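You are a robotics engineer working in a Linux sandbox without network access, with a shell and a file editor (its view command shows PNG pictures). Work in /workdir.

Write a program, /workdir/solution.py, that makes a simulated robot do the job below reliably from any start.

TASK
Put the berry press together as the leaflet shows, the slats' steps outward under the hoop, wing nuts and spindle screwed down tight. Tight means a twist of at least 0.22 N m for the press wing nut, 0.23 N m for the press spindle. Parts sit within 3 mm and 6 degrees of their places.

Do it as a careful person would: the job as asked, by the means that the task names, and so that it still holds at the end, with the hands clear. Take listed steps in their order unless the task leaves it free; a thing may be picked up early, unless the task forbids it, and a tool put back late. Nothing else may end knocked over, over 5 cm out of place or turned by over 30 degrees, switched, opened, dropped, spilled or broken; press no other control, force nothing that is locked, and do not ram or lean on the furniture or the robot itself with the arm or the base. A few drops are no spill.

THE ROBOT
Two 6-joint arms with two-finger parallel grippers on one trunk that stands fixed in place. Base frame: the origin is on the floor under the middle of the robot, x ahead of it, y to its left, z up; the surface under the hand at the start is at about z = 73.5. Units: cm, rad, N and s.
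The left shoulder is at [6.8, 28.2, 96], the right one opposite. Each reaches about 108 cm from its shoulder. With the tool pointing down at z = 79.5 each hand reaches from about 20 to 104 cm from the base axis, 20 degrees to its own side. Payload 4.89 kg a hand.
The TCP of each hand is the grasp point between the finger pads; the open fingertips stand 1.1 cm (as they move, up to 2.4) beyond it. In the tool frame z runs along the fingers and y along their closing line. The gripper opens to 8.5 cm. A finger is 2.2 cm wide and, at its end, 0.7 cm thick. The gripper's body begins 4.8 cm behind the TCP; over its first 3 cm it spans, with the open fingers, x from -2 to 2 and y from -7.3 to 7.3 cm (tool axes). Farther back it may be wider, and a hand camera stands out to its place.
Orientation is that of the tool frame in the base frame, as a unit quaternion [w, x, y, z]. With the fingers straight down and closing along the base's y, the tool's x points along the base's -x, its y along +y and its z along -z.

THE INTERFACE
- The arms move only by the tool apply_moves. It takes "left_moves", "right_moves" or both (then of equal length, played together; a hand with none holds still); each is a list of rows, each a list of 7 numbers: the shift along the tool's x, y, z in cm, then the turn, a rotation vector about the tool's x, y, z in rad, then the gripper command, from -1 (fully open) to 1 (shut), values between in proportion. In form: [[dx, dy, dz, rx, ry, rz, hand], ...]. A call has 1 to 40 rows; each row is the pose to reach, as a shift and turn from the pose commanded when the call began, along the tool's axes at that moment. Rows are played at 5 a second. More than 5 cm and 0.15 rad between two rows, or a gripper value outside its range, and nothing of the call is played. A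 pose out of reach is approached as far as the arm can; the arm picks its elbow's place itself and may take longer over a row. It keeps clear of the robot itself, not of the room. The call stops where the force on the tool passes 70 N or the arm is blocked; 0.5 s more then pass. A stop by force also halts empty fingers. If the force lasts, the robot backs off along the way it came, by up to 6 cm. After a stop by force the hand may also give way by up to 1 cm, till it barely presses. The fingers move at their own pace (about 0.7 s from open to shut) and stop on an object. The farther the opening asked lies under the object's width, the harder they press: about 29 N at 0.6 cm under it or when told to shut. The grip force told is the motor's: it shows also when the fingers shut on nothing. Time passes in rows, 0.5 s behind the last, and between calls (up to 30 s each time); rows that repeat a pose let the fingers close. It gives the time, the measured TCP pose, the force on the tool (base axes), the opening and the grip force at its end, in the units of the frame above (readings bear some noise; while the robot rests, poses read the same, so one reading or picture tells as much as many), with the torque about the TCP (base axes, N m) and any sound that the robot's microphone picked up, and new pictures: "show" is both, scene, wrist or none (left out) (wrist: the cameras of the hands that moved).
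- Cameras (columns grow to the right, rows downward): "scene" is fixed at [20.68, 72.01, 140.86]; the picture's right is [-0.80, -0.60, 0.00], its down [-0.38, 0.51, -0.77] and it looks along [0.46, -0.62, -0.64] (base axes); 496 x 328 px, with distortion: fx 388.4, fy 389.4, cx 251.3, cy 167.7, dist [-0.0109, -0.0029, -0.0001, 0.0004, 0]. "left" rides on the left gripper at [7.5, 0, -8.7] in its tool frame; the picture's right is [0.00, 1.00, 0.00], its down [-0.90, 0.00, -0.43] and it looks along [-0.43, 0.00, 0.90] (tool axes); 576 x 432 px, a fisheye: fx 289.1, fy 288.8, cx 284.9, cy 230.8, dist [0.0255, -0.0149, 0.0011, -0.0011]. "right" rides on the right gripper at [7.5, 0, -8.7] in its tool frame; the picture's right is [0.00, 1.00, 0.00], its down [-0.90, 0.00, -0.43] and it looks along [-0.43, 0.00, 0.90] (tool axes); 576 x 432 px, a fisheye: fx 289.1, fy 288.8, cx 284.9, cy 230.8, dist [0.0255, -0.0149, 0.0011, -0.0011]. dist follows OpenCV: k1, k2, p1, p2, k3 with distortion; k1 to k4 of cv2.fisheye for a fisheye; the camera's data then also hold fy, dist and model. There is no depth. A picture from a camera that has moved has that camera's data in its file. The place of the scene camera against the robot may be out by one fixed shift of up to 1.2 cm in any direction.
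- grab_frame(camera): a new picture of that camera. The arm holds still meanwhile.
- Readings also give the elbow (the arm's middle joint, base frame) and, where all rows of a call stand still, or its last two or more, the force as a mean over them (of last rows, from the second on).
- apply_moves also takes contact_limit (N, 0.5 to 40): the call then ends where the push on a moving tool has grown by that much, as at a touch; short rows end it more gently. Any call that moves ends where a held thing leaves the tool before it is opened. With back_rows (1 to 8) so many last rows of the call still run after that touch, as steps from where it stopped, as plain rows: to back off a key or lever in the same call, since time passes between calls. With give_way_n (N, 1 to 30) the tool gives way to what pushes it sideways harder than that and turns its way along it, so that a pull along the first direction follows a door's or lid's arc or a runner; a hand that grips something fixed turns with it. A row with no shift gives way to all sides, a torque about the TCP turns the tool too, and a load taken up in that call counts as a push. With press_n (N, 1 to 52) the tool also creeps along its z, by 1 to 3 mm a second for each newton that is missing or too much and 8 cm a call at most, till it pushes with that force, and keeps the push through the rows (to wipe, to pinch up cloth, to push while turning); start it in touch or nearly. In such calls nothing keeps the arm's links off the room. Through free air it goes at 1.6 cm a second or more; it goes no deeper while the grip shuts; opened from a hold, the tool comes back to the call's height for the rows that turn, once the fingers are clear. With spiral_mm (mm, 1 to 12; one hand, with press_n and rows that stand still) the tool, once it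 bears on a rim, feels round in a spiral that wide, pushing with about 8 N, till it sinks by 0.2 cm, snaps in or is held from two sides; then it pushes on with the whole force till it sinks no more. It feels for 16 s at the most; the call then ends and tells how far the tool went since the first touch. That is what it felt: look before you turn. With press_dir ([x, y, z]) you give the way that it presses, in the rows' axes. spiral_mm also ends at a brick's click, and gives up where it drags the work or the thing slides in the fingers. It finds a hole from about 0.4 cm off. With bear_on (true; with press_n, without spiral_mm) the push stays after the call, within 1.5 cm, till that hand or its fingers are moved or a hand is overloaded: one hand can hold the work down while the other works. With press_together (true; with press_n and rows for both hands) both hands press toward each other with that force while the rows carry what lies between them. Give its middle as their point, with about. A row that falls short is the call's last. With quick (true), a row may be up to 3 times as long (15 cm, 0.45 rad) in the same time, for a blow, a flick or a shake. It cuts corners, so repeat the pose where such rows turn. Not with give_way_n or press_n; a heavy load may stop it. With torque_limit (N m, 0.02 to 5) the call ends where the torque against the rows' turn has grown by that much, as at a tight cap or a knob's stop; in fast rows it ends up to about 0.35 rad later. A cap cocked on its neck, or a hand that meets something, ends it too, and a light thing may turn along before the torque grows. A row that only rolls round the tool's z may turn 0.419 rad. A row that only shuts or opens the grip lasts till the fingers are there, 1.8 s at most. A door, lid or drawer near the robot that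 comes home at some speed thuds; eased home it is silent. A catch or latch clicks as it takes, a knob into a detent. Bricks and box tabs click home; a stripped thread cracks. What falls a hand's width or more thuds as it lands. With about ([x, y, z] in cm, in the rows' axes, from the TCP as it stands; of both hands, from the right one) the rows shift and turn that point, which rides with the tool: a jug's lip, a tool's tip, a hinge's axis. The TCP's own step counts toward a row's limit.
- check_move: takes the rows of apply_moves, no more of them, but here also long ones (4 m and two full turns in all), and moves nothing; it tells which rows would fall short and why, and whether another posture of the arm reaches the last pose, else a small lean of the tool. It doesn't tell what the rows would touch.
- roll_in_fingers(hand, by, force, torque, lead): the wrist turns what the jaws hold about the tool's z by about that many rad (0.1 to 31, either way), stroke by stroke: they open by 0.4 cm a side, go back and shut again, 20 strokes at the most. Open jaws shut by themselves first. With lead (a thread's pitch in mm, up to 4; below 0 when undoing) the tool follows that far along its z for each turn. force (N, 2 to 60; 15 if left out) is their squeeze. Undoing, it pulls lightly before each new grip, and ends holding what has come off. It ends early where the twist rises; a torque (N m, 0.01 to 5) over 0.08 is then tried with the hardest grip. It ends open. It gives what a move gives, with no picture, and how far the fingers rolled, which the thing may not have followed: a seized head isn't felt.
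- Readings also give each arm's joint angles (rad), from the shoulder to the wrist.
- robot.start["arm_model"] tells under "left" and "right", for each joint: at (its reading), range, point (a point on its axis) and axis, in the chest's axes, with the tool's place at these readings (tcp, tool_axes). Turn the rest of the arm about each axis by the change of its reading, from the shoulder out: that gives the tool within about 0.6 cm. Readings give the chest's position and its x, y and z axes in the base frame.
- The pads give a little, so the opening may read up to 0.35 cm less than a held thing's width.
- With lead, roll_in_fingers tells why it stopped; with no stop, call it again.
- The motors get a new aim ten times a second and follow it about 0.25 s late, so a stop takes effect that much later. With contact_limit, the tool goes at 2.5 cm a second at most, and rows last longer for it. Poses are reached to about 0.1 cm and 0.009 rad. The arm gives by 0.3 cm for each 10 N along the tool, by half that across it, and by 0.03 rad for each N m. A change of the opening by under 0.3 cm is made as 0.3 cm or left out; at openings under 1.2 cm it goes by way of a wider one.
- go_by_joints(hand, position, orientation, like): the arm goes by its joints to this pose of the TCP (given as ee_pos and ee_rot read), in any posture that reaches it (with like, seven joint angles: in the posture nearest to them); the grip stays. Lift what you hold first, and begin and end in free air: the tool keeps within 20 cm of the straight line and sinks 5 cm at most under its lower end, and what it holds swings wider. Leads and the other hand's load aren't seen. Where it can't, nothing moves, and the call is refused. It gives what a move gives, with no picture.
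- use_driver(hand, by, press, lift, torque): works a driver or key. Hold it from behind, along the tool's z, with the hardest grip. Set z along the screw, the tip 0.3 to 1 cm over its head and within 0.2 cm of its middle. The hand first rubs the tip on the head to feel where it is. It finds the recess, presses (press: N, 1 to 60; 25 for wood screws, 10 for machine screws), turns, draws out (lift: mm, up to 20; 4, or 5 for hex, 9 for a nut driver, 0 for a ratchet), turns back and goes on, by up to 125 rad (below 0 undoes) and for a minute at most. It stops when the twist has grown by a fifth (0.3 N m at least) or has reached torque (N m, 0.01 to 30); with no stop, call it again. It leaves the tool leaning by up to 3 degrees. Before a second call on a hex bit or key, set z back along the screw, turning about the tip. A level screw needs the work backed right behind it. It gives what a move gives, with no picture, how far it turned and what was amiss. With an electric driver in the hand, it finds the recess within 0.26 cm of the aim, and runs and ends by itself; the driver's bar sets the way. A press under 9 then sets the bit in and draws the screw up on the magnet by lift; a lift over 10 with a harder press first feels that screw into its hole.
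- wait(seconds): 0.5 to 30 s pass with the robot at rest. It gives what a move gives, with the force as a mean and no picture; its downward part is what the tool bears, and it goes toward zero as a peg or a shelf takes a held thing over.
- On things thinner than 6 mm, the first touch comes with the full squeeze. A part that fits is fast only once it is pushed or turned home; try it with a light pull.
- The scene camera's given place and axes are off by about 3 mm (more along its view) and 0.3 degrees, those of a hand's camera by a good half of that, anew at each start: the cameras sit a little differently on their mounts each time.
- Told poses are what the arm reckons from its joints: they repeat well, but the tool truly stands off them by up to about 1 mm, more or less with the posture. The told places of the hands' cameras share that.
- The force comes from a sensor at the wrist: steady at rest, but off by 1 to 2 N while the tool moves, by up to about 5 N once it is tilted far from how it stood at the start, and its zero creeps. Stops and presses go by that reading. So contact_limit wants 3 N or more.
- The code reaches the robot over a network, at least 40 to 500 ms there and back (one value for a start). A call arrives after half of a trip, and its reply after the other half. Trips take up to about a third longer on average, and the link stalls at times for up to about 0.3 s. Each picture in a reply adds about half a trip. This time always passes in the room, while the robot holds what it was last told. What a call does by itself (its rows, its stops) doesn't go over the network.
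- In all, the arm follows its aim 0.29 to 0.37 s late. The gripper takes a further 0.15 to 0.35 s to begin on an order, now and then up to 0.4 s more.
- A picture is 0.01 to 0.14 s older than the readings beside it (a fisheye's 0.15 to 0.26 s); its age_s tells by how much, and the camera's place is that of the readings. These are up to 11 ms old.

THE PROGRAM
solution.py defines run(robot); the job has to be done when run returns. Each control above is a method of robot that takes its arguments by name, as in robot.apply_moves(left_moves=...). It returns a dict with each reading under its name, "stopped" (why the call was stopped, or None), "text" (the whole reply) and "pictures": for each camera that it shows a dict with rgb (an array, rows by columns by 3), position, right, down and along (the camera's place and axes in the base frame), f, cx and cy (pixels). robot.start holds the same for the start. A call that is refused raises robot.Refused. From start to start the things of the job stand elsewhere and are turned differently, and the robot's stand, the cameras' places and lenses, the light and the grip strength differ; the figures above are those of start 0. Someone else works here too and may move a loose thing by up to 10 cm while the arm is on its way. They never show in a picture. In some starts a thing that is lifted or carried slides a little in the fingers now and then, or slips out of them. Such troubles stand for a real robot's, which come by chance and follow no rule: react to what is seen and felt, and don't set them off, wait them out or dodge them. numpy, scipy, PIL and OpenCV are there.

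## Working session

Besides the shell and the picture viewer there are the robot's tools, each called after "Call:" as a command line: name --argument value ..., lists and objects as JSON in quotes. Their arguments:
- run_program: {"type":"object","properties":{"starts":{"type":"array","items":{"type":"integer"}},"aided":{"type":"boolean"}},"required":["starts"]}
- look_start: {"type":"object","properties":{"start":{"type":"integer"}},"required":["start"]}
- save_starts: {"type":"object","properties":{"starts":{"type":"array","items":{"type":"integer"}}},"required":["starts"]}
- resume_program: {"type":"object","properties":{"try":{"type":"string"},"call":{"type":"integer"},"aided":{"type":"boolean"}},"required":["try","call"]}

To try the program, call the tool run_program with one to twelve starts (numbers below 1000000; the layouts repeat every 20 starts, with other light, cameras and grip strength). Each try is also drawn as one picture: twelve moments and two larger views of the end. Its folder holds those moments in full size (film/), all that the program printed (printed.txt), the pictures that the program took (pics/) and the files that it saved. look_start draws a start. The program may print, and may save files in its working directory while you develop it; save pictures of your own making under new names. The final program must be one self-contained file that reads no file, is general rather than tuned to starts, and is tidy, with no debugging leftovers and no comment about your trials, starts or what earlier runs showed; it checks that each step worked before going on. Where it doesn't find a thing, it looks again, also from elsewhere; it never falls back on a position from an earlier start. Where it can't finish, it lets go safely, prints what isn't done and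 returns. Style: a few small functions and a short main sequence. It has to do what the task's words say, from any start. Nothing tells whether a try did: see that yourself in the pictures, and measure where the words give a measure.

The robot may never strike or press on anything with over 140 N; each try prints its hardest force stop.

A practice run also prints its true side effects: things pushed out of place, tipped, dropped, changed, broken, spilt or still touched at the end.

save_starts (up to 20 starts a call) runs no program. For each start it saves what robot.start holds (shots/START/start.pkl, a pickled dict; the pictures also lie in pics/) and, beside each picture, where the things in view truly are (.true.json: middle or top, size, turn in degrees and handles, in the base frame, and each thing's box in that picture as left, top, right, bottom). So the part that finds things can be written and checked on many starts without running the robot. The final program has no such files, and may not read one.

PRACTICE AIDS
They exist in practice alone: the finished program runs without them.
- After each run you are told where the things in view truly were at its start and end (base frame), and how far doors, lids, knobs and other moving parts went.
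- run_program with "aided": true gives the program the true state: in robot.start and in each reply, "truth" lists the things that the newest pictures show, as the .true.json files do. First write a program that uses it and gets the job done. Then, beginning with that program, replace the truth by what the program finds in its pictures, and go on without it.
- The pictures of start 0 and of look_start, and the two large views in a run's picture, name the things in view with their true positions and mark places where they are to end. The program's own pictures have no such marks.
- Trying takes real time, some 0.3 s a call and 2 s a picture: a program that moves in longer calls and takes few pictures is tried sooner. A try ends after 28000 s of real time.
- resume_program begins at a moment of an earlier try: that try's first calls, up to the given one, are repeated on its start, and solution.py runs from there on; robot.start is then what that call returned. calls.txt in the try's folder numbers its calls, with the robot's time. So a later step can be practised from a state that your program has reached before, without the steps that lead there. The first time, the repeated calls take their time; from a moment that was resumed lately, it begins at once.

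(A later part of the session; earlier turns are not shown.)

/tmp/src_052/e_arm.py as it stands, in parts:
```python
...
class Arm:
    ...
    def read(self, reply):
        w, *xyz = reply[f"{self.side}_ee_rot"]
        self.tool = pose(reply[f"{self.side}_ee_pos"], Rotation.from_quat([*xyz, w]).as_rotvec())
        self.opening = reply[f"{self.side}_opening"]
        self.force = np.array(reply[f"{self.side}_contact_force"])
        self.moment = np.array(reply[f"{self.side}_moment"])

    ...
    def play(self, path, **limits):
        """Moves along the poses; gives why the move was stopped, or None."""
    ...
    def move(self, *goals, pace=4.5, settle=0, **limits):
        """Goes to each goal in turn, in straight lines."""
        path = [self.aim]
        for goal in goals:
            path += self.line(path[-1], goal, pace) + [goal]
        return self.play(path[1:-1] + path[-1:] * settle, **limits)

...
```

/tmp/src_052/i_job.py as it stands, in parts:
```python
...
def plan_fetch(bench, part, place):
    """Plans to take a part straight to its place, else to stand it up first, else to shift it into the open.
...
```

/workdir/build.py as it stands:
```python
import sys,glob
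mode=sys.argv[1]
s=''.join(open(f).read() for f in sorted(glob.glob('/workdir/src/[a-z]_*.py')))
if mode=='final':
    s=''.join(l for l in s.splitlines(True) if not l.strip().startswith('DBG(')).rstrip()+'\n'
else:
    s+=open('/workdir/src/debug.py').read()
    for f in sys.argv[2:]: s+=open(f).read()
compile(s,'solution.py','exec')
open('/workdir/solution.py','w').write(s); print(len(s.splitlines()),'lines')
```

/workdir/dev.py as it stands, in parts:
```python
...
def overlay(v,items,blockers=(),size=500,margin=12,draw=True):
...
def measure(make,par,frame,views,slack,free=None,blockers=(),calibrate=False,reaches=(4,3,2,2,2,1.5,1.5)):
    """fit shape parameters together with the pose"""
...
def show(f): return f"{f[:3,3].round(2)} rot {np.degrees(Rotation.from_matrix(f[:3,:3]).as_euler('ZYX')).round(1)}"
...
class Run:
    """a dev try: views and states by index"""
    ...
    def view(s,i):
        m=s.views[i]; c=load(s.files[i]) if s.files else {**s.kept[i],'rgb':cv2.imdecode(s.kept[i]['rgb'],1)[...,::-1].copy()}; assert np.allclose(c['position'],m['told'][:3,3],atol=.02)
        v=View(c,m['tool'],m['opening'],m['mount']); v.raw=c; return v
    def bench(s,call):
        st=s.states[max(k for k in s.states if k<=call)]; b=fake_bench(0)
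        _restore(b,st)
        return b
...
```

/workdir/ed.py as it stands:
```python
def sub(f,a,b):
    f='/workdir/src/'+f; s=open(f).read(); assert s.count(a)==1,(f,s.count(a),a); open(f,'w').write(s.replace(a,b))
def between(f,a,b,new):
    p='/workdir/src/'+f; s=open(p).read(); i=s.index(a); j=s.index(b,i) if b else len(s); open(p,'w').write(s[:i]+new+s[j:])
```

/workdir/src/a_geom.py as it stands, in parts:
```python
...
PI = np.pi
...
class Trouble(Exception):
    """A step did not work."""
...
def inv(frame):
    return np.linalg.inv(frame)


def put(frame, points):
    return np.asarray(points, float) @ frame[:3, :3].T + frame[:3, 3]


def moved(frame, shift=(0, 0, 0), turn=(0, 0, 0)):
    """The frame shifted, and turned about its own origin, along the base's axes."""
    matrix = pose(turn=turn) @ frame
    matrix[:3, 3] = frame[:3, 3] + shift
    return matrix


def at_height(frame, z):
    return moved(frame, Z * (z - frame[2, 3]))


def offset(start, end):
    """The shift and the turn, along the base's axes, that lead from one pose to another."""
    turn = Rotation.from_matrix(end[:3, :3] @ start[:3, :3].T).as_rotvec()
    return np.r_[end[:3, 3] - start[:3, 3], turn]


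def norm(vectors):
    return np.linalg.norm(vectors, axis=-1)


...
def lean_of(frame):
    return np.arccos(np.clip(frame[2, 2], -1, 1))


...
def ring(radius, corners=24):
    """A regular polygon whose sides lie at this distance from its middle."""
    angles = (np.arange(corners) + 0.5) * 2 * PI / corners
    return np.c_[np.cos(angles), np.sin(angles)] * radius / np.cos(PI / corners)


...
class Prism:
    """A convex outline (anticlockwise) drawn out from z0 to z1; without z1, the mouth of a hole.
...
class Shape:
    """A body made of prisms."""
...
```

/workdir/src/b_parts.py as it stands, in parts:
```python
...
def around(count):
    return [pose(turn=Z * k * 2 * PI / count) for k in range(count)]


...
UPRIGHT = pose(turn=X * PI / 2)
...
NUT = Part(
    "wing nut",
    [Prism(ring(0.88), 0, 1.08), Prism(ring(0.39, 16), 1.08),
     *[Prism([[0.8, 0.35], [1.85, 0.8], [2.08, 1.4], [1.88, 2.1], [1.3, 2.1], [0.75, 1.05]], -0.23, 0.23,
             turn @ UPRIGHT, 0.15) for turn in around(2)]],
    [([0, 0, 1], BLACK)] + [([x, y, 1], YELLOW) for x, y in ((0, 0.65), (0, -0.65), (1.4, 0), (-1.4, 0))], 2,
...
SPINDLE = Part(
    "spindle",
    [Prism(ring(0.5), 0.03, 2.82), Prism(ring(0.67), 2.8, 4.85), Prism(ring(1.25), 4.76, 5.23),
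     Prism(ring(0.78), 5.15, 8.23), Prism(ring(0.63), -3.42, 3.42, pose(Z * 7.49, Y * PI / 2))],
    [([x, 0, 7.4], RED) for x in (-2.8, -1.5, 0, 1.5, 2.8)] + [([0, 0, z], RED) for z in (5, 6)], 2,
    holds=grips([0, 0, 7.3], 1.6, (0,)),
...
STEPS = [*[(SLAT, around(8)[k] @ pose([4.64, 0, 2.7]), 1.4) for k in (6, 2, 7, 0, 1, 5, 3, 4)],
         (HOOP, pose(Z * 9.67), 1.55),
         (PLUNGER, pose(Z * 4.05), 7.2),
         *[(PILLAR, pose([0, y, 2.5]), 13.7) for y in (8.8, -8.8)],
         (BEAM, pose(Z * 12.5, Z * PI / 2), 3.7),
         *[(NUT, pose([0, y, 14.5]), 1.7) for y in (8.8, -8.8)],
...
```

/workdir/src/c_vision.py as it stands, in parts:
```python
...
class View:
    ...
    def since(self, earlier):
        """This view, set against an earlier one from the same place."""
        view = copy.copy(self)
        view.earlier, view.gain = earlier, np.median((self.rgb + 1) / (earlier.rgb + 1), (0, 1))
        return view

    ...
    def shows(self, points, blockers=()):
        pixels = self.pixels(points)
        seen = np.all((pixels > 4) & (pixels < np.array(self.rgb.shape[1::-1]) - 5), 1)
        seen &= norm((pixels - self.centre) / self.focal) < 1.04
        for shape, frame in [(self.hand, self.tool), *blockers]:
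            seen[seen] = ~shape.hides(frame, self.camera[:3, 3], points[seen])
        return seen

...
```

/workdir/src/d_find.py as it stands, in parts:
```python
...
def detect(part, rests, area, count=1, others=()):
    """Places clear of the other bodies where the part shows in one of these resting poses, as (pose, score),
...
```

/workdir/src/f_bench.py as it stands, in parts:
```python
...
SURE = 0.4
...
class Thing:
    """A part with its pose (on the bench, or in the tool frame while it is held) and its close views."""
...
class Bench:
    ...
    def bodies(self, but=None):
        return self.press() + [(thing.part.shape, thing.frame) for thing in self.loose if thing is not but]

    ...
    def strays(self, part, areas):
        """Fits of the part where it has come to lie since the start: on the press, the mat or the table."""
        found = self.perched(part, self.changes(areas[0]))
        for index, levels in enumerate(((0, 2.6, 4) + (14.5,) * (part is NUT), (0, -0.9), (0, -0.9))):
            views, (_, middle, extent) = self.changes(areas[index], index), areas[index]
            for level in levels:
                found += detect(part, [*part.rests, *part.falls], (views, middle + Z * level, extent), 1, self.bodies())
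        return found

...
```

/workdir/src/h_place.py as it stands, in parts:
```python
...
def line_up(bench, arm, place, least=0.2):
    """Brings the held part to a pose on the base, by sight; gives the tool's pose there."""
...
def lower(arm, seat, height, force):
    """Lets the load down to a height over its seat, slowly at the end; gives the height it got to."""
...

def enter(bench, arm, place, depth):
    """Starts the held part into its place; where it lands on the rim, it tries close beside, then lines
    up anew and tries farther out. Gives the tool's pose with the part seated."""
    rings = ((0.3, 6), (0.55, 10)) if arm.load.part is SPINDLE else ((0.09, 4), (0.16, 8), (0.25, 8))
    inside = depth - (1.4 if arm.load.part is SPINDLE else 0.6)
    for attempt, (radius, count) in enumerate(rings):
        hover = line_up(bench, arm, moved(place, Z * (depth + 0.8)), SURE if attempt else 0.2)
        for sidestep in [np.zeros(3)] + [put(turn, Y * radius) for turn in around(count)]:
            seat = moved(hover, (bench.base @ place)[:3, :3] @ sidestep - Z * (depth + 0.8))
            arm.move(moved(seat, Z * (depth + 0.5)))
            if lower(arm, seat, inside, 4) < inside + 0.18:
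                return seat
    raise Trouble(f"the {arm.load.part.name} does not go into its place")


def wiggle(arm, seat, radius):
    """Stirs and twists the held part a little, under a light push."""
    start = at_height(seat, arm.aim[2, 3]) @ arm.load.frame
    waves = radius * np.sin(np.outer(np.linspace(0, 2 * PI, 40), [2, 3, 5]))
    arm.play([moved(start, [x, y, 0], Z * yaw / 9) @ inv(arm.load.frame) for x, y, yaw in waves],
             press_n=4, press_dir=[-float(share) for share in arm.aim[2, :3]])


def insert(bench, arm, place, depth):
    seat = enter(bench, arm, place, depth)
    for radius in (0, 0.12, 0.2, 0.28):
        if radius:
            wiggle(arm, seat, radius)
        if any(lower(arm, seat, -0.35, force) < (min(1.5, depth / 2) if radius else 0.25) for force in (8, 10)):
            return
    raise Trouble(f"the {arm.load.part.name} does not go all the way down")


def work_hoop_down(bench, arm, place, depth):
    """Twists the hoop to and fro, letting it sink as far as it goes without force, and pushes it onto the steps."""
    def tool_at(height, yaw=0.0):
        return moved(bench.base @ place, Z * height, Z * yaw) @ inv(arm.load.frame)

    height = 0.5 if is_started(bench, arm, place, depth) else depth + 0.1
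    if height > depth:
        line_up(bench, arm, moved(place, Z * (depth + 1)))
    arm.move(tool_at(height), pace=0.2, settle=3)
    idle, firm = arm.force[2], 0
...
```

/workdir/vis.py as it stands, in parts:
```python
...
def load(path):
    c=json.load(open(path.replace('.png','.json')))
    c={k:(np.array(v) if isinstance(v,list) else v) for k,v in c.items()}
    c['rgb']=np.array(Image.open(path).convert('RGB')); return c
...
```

```bash
cd /workdir; for s in 37 32 25; do grep "RESULT\|TEXT" runs/053_start$s/log.txt | sed 's/ v[0-9]* RESULT//; s/d\[[^]]*\]//; s/ v[0-9]* TEXT//' | cut -c1-150 | head -26; echo; done
```

```text
c57 ['the left tool went since the first touch: [-0.32, 0.0, -0.03]', 'stopped in row 2 (left hand): it sank and bears again, or is held from two side
c57 spiral3 0.05 0 1.46 [-0.38 0.05 0.74] [-3.6 0.4 0.1]
c61 ['the left tool went since the first touch: [0.08, 0.27, -0.9]', 'stopped in row 2 (left hand): it sank and bears again, or is held from two sides
c61 spiral3 -0.30 0 1.67 [-0.23 0.28 0.75] [0.5 1. 1.7]
c65 ['the left tool went since the first touch: [-0.04, 0.35, -0.9]', 'stopped in row 2 (left hand): it sank and bears again, or is held from two side
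c65 spiral3 -0.08 0.22 1.65 [-0.11 0.6 0.73] [0.4 0.4 1.2]
c74 ['the left tool went since the first touch: [0.6, -1.16, -3.88]', 'stopped in row 2 (left hand): it sank and bears again, or is held from two side
c74 spiral3 0.15 -0.10 1.75 [0.79 -1.32 -2.12] [-0.1 -0.4 1.6]
c78 ['left hand out of reach, approached as far as the arm can: row 2 (row 2: joint 6 at its end (1 is at the shoulder); short by 0.0 cm and 0.0 rad)'
c78 spiral3 -0.25 -0.25 1.79 [-0.46 -0.71 1.08] [-0.4 0.3 2.2]
c82 ['the left tool went since the first touch: [-0.09, -0.43, -0.16]']
c82 spiral3 0.10 0.20 1.81 [0.09 -0.2 1.63] [1.4 0.8 6.4]
c91 stir 0.05 0 1.52 [0. 0.13 0.8] [-0.8 4.2 3.4]
c95 stir -0.30 0 1.67 [-0.36 0.03 1.67] [-0.4 -0.9 3.6]
c98 stir -0.08 0.22 0.94 [-0.05 0.2 0.94] [-0.2 -0.7 1.]
c106 stir 0.15 -0.10 1.65 [0.08 0.05 0.75] [-5. 3.9 4.8]
c110 stir -0.25 -0.25 1.66 [-0.25 -0.28 1.66] [-0.5 -0.8 3.9]
c114 stir 0.10 0.20 1.67 [0.03 0.23 0.76] [-2.7 1.6 3.9]
c123 ['the left tool went since the first touch: [0.07, -0.43, -0.64]', 'stopped in row 2 (left hand): it sank and bears again, or is held from two si
c123 spiral4 0.05 0 2.53 [0.13 -0.55 1.87] [-0.4 -0.1 2.1]
c127 ['the left tool went since the first touch: [0.15, -0.48, -0.62]', 'stopped in row 2 (left hand): it sank and bears again, or is held from two si
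c127 spiral4 -0.30 0 2.46 [-0.13 -0.55 1.86] [0.2 0.2 2.3]
c131 ['the left tool went since the first touch: [-0.03, -0.65, -0.6]', 'stopped in row 2 (left hand): it sank and bears again, or is held from two si
c131 spiral4 -0.08 0.22 2.44 [-0.05 -0.47 1.83] [-0.6 0.1 2.]
c139 ['the left tool went since the first touch: [-0.12, -0.4, -0.79]', 'stopped in row 2 (left hand): it sank and bears again, or is held from two si
c139 spiral4 0.15 -0.10 2.47 [0.03 -0.52 1.67] [0.6 -0.1 1.8]

c57 ['the left tool went since the first touch: [-0.05, 0.09, -0.81]', 'stopped in row 2 (left hand): it sank and bears again, or is held from two sid
c57 spiral3 0.05 0 1.63 [-0.07 0.1 0.82] [-0.7 -0.3 0.2]
c61 ['the left tool went since the first touch: [0.02, 0.47, -0.9]', 'stopped in row 2 (left hand): it sank and bears again, or is held from two sides
c61 spiral3 -0.30 0 1.69 [-0.22 0.43 0.8] [0.1 0.5 1.9]
c65 ['the left tool went since the first touch: [-0.05, 0.49, -0.9]', 'stopped in row 2 (left hand): it sank and bears again, or is held from two side
c65 spiral3 -0.08 0.22 1.72 [-0.09 0.71 0.82] [0. 0.2 1.3]
c73 ['the left tool went since the first touch: [-0.26, 0.16, -0.91]', 'stopped in row 2 (left hand): it sank and bears again, or is held from two sid
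c73 spiral3 0.15 -0.10 1.70 [-0.09 0.04 0.76] [0.7 -0.5 1.1]
c77 ['the left tool went since the first touch: [0.09, 0.45, -0.9]', 'stopped in row 2 (left hand): it sank and bears again, or is held from two sides
c77 spiral3 -0.25 -0.25 1.66 [-0.12 0.2 0.78] [0.4 0. 1.]
c81 ['the left tool went since the first touch: [-0.03, 0.41, -0.95]', 'stopped in row 2 (left hand): it sank and bears again, or is held from two sid
c81 spiral3 0.10 0.20 1.68 [0.13 0.6 0.7] [0.1 0.2 0.6]
c89 stir 0.05 0 1.72 [0.04 0.04 0.95] [-1.4 -0.4 4.1]
c93 stir -0.30 0 1.86 [-0.39 -0.05 1.84] [-0.8 -1.2 2.6]
c97 stir -0.08 0.22 1.84 [-0.05 0.3 0.96] [-1.8 3.2 4.3]
c106 stir 0.15 -0.10 1.80 [0.26 -0.08 0.97] [-1.4 2.9 5.8]
c110 stir -0.25 -0.25 1.87 [-0.3 -0.34 1.86] [-1.7 -1.2 4.2]
c114 stir 0.10 0.20 1.85 [0.16 0.31 0.96] [2. 0.9 3.9]
c122 ['the left tool went since the first touch: [0.2, 0.21, -0.91]', 'stopped in row 2 (left hand): it sank and bears again, or is held from two side
c122 spiral4 0.05 0 1.93 [0.27 0.16 1.05] [0. 0.3 -0.4]
c126 ['the left tool went since the first touch: [0.09, 0.08, -0.8]', 'stopped in row 2 (left hand): it sank and bears again, or is held from two side
c126 spiral4 -0.30 0 1.88 [-0.17 0.1 1.06] [0. -0.1 0.]
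c130 ['the left tool went since the first touch: [-0.03, -0.14, -0.79]', 'stopped in row 2 (left hand): it sank and bears again, or is held from two s
c130 spiral4 -0.08 0.22 1.89 [-0.08 0.1 1.09] [-0.1 -0.5 0.6]
c138 ['the left tool went since the first touch: [-0.06, 0.03, -0.79]', 'stopped in row 2 (left hand): it sank and bears again, or is held from two si
c138 spiral4 0.15 -0.10 1.79 [0.06 0.02 1.01] [-0.3 0. -0.5]

c57 ['the left tool went since the first touch: [-0.24, 0.14, -0.02]', 'stopped in row 2 (left hand): it sank and bears again, or is held from two sid
c57 spiral3 0.05 0 1.45 [-0.27 0.11 0.66] [-4.9 1.6 1.4]
c61 ['the left tool went since the first touch: [0.29, 0.08, -0.01]']
c61 spiral3 -0.30 0 1.58 [0.04 0.01 1.55] [-1.7 2.1 8.4]
c65 ['the left tool went since the first touch: [-0.08, 0.48, -0.88]', 'stopped in row 2 (left hand): it sank and bears again, or is held from two sid
c65 spiral3 -0.08 0.22 1.53 [-0.19 0.57 0.65] [0.8 0.3 1.2]
```

```bash
cd /workdir && cat > /tmp/t.py <<'E'
exec(open('dev.py').read())
def nut(r,h,w,top,z1,x2,z2,x3,z3,x4,z4,x5,z6): return Shape(Prism(ring(r), 0, top), Prism(ring(h, 16), top),*[Prism([[0.8, z1], [x2, z2], [x3, z3], [x4, z4], [x5, z4], [0.75, z6]], -w, w, turn @ UPRIGHT, 0.15) for turn in around(2)])
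par=dict(r=.88,h=.39,w=.23,top=1.08,z1=.35,x2=1.85,z2=.8,x3=2.08,z3=1.4,x4=1.88,z4=2.1,x5=1.3,z6=1.05)
P=[];ims=[]
import io,contextlib
for d in sorted(glob.glob('runs/052_*')):
    if d[-2:] in ('38','41'): continue
    R=Run(d)
    for l in open(d+'/log.txt'):
        if 'sight wing nut' in l and float(l.split()[-1])>0.7:
            c,i=[int(x[1:]) for x in l.split()[:2]]; b=R.bench(c); views=[R.view(i-1),R.view(i)]
            th=min((t for t in b.loose if t.part is NUT),key=lambda t:norm(t.frame[:2,3]-views[1].tool[:2,3]))
            if lean_of(th.frame)>0.1 or R.views[i]['side']!='right': continue
            views+=[R.view(k) for k in (6,7,8,9,16,17,18)]
            try:
              with contextlib.redirect_stdout(io.StringIO()): p,f=measure(nut,par,th.frame,[v for v in views if v.shows(th.frame[None,:3,3])[0]],[1,1,1e-3,1e-4,1e-4,.3])
            except Exception as e: continue
            P.append(list(p.values()))
            if len(ims)<3: ims.append(np.vstack([overlay(views[1],[(s,fr)],size=400,margin=4) for s,fr in ((NUT.shape,th.frame),(nut(**p),f))]))
print(len(P),dict(zip(par,np.median(P,0).round(3).tolist())),np.std(P,0))
cv2.imwrite('/tmp/a.png',np.hstack(ims)[...,::-1])
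E
time timeout 300 python3 - < /tmp/t.py
```

```text
13 {'r': 0.854, 'h': 0.374, 'w': 0.233, 'top': 1.11, 'z1': -0.002, 'x2': 1.823, 'z2': 0.808, 'x3': 2.048, 'z3': 1.289, 'x4': 1.919, 'z4': 2.125, 'x5': 1.28, 'z6': 1.047} [0.008 0.012 0.007 0.111 0.118 0.074 0.077 0.081 0.174 0.047 0.13  0.037 0.229]
real	0m9.324s
user	0m9.158s
sys	0m0.186s
```

View /tmp/a.png

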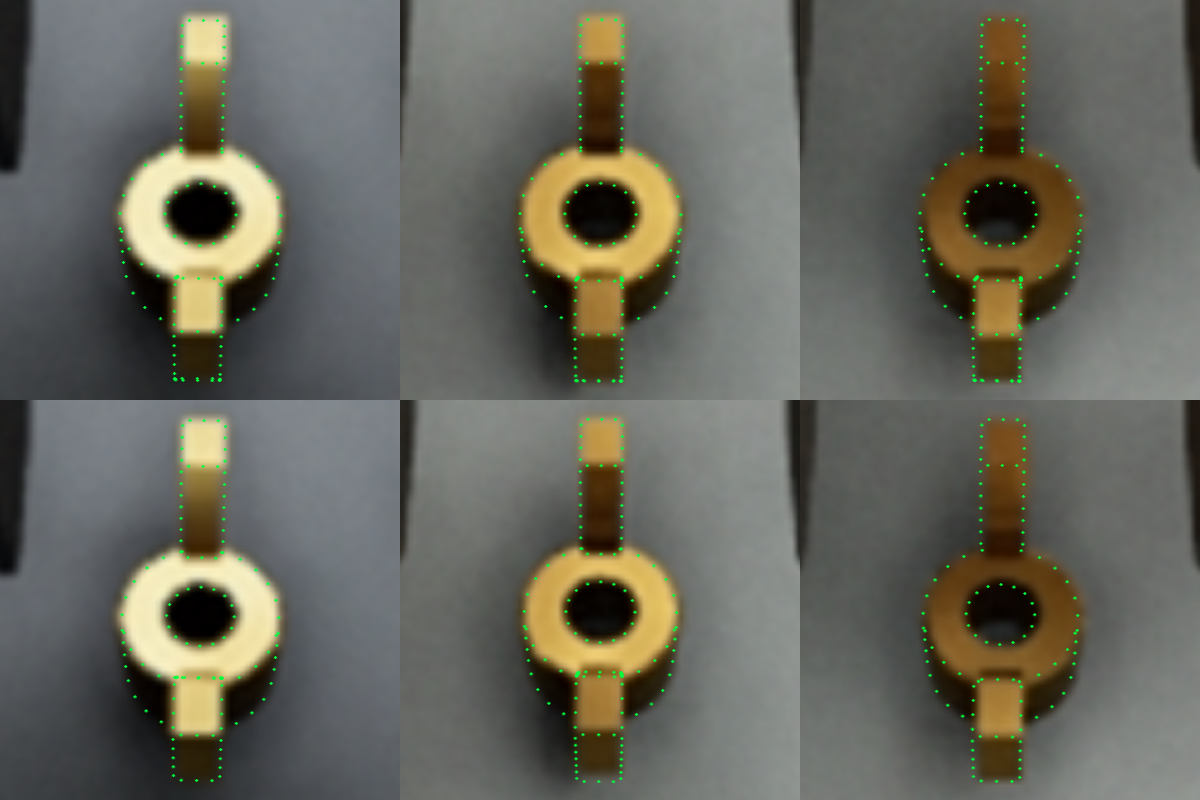

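```bash
cd /workdir && python3 - <<'E'
exec(open('/workdir/ed.py').read())
sub('b_parts.py','''    [Prism(ring(0.88), 0, 1.08), Prism(ring(0.39, 16), 1.08),
     *[Prism([[0.8, 0.35], [1.85, 0.8], [2.08, 1.4], [1.88, 2.1], [1.3, 2.1], [0.75, 1.05]], -0.23, 0.23,''','''    [Prism(ring(0.865), 0, 1.12), Prism(ring(0.38, 16), 1.12),
     *[Prism([[0.8, 0.35], [1.85, 0.8], [2.07, 1.4], [1.9, 2.14], [1.29, 2.14], [0.75, 1.08]], -0.23, 0.23,''')
between('h_place.py','def enter(','def insert(','''def wiggle(arm, seat, radius):
    """Stirs and twists the held part a little, under a light push."""
    start = at_height(seat, arm.aim[2, 3]) @ arm.load.frame
    waves = radius * np.sin(np.outer(np.linspace(0, 2 * PI, 40), [2, 3, 5]))
    arm.play([moved(start, [x, y, 0], Z * yaw / 9) @ inv(arm.load.frame) for x, y, yaw in waves],
             press_n=4, press_dir=[-float(share) for share in arm.aim[2, :3]])


def enter(bench, arm, place, depth):
    """Starts the held part into its place; where it lands on the rim, it tries close beside, then lines
    up anew and tries farther out. Gives the tool's pose with the part seated."""
    part = arm.load.part
    rings = ((0.3, 6), (0.55, 10)) if part is SPINDLE else ((0.09, 4), (0.16, 8), (0.25, 8))
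    inside = depth - (1.4 if part is SPINDLE else 0.6)
    for attempt, (radius, count) in enumerate(rings):
        hover = line_up(bench, arm, moved(place, Z * (depth + 0.8)), SURE if attempt else 0.2)
        for sidestep in [np.zeros(3)] + [put(turn, Y * radius) for turn in around(count)]:
            seat = moved(hover, (bench.base @ place)[:3, :3] @ sidestep - Z * (depth + 0.8))
            arm.move(moved(seat, Z * (depth + 0.5)))
            if lower(arm, seat, inside, 4) > inside + 0.18 and part is NUT and attempt and not sidestep.any():
                wiggle(arm, seat, radius)
            if offset(seat, arm.tool)[2] <= inside + 0.18:
                return seat
    raise Trouble(f"the {part.name} does not go into its place")


''')
sub('f_bench.py','(14.5,) * (part is NUT)','(14.5,) * (part in (NUT, SPINDLE))')
E
cat > /tmp/t.py <<'E'
exec(open('dev.py').read())
R=Run('runs/052_start43'); b=R.bench(657)
first=[R.view(i) for i in (10,11,12)]; views=[R.view(i).since(f) for i,f in zip((140,141,142),first)]
b.loose=[t for t in b.loose if t.part is not SPINDLE]
for lv in (14.5,16):
    t=time.time(); F=detect(SPINDLE,[*SPINDLE.rests,*SPINDLE.falls],(views,b.mat[:3,3]+Z*lv,(20,20)),1,b.bodies())
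    print(lv,[(show(inv(b.base)@f),round(s,2)) for f,s in F],time.time()-t)
b.loose.append(Thing(SPINDLE,F[0][0]))
def shove(*a): print('shove'); return False
print(plan_fetch(b,SPINDLE,STEPS[15][1])[1])
cv2.imwrite('/tmp/a.png',np.hstack([overlay(v,[(SPINDLE.shape,F[0][0])],size=400) for v in views])[...,::-1])
E
time timeout 400 python3 - < /tmp/t.py
```

```text
14.5 [('[-0.09  1.47 15.1 ] rot [174.7  29.5  72.6]', np.float64(0.68))] 7.540992021560669
16 [('[ 0.11  1.06 16.9 ] rot [-174.7    1.6   83.8]', np.float64(0.35))] 6.6388044357299805
PLAN spindle 16.048672751470086 False left [ 0.   -1.56  5.82] rot [ 90.  -51.6 180. ] 2.5
False
real	0m21.735s
user	0m21.791s
sys	0m0.136s
```

```bash
cd /workdir && python3 build.py dev && rm -rf /tmp/src_054 && cp -r src /tmp/src_054
```

```text
1553 lines
```

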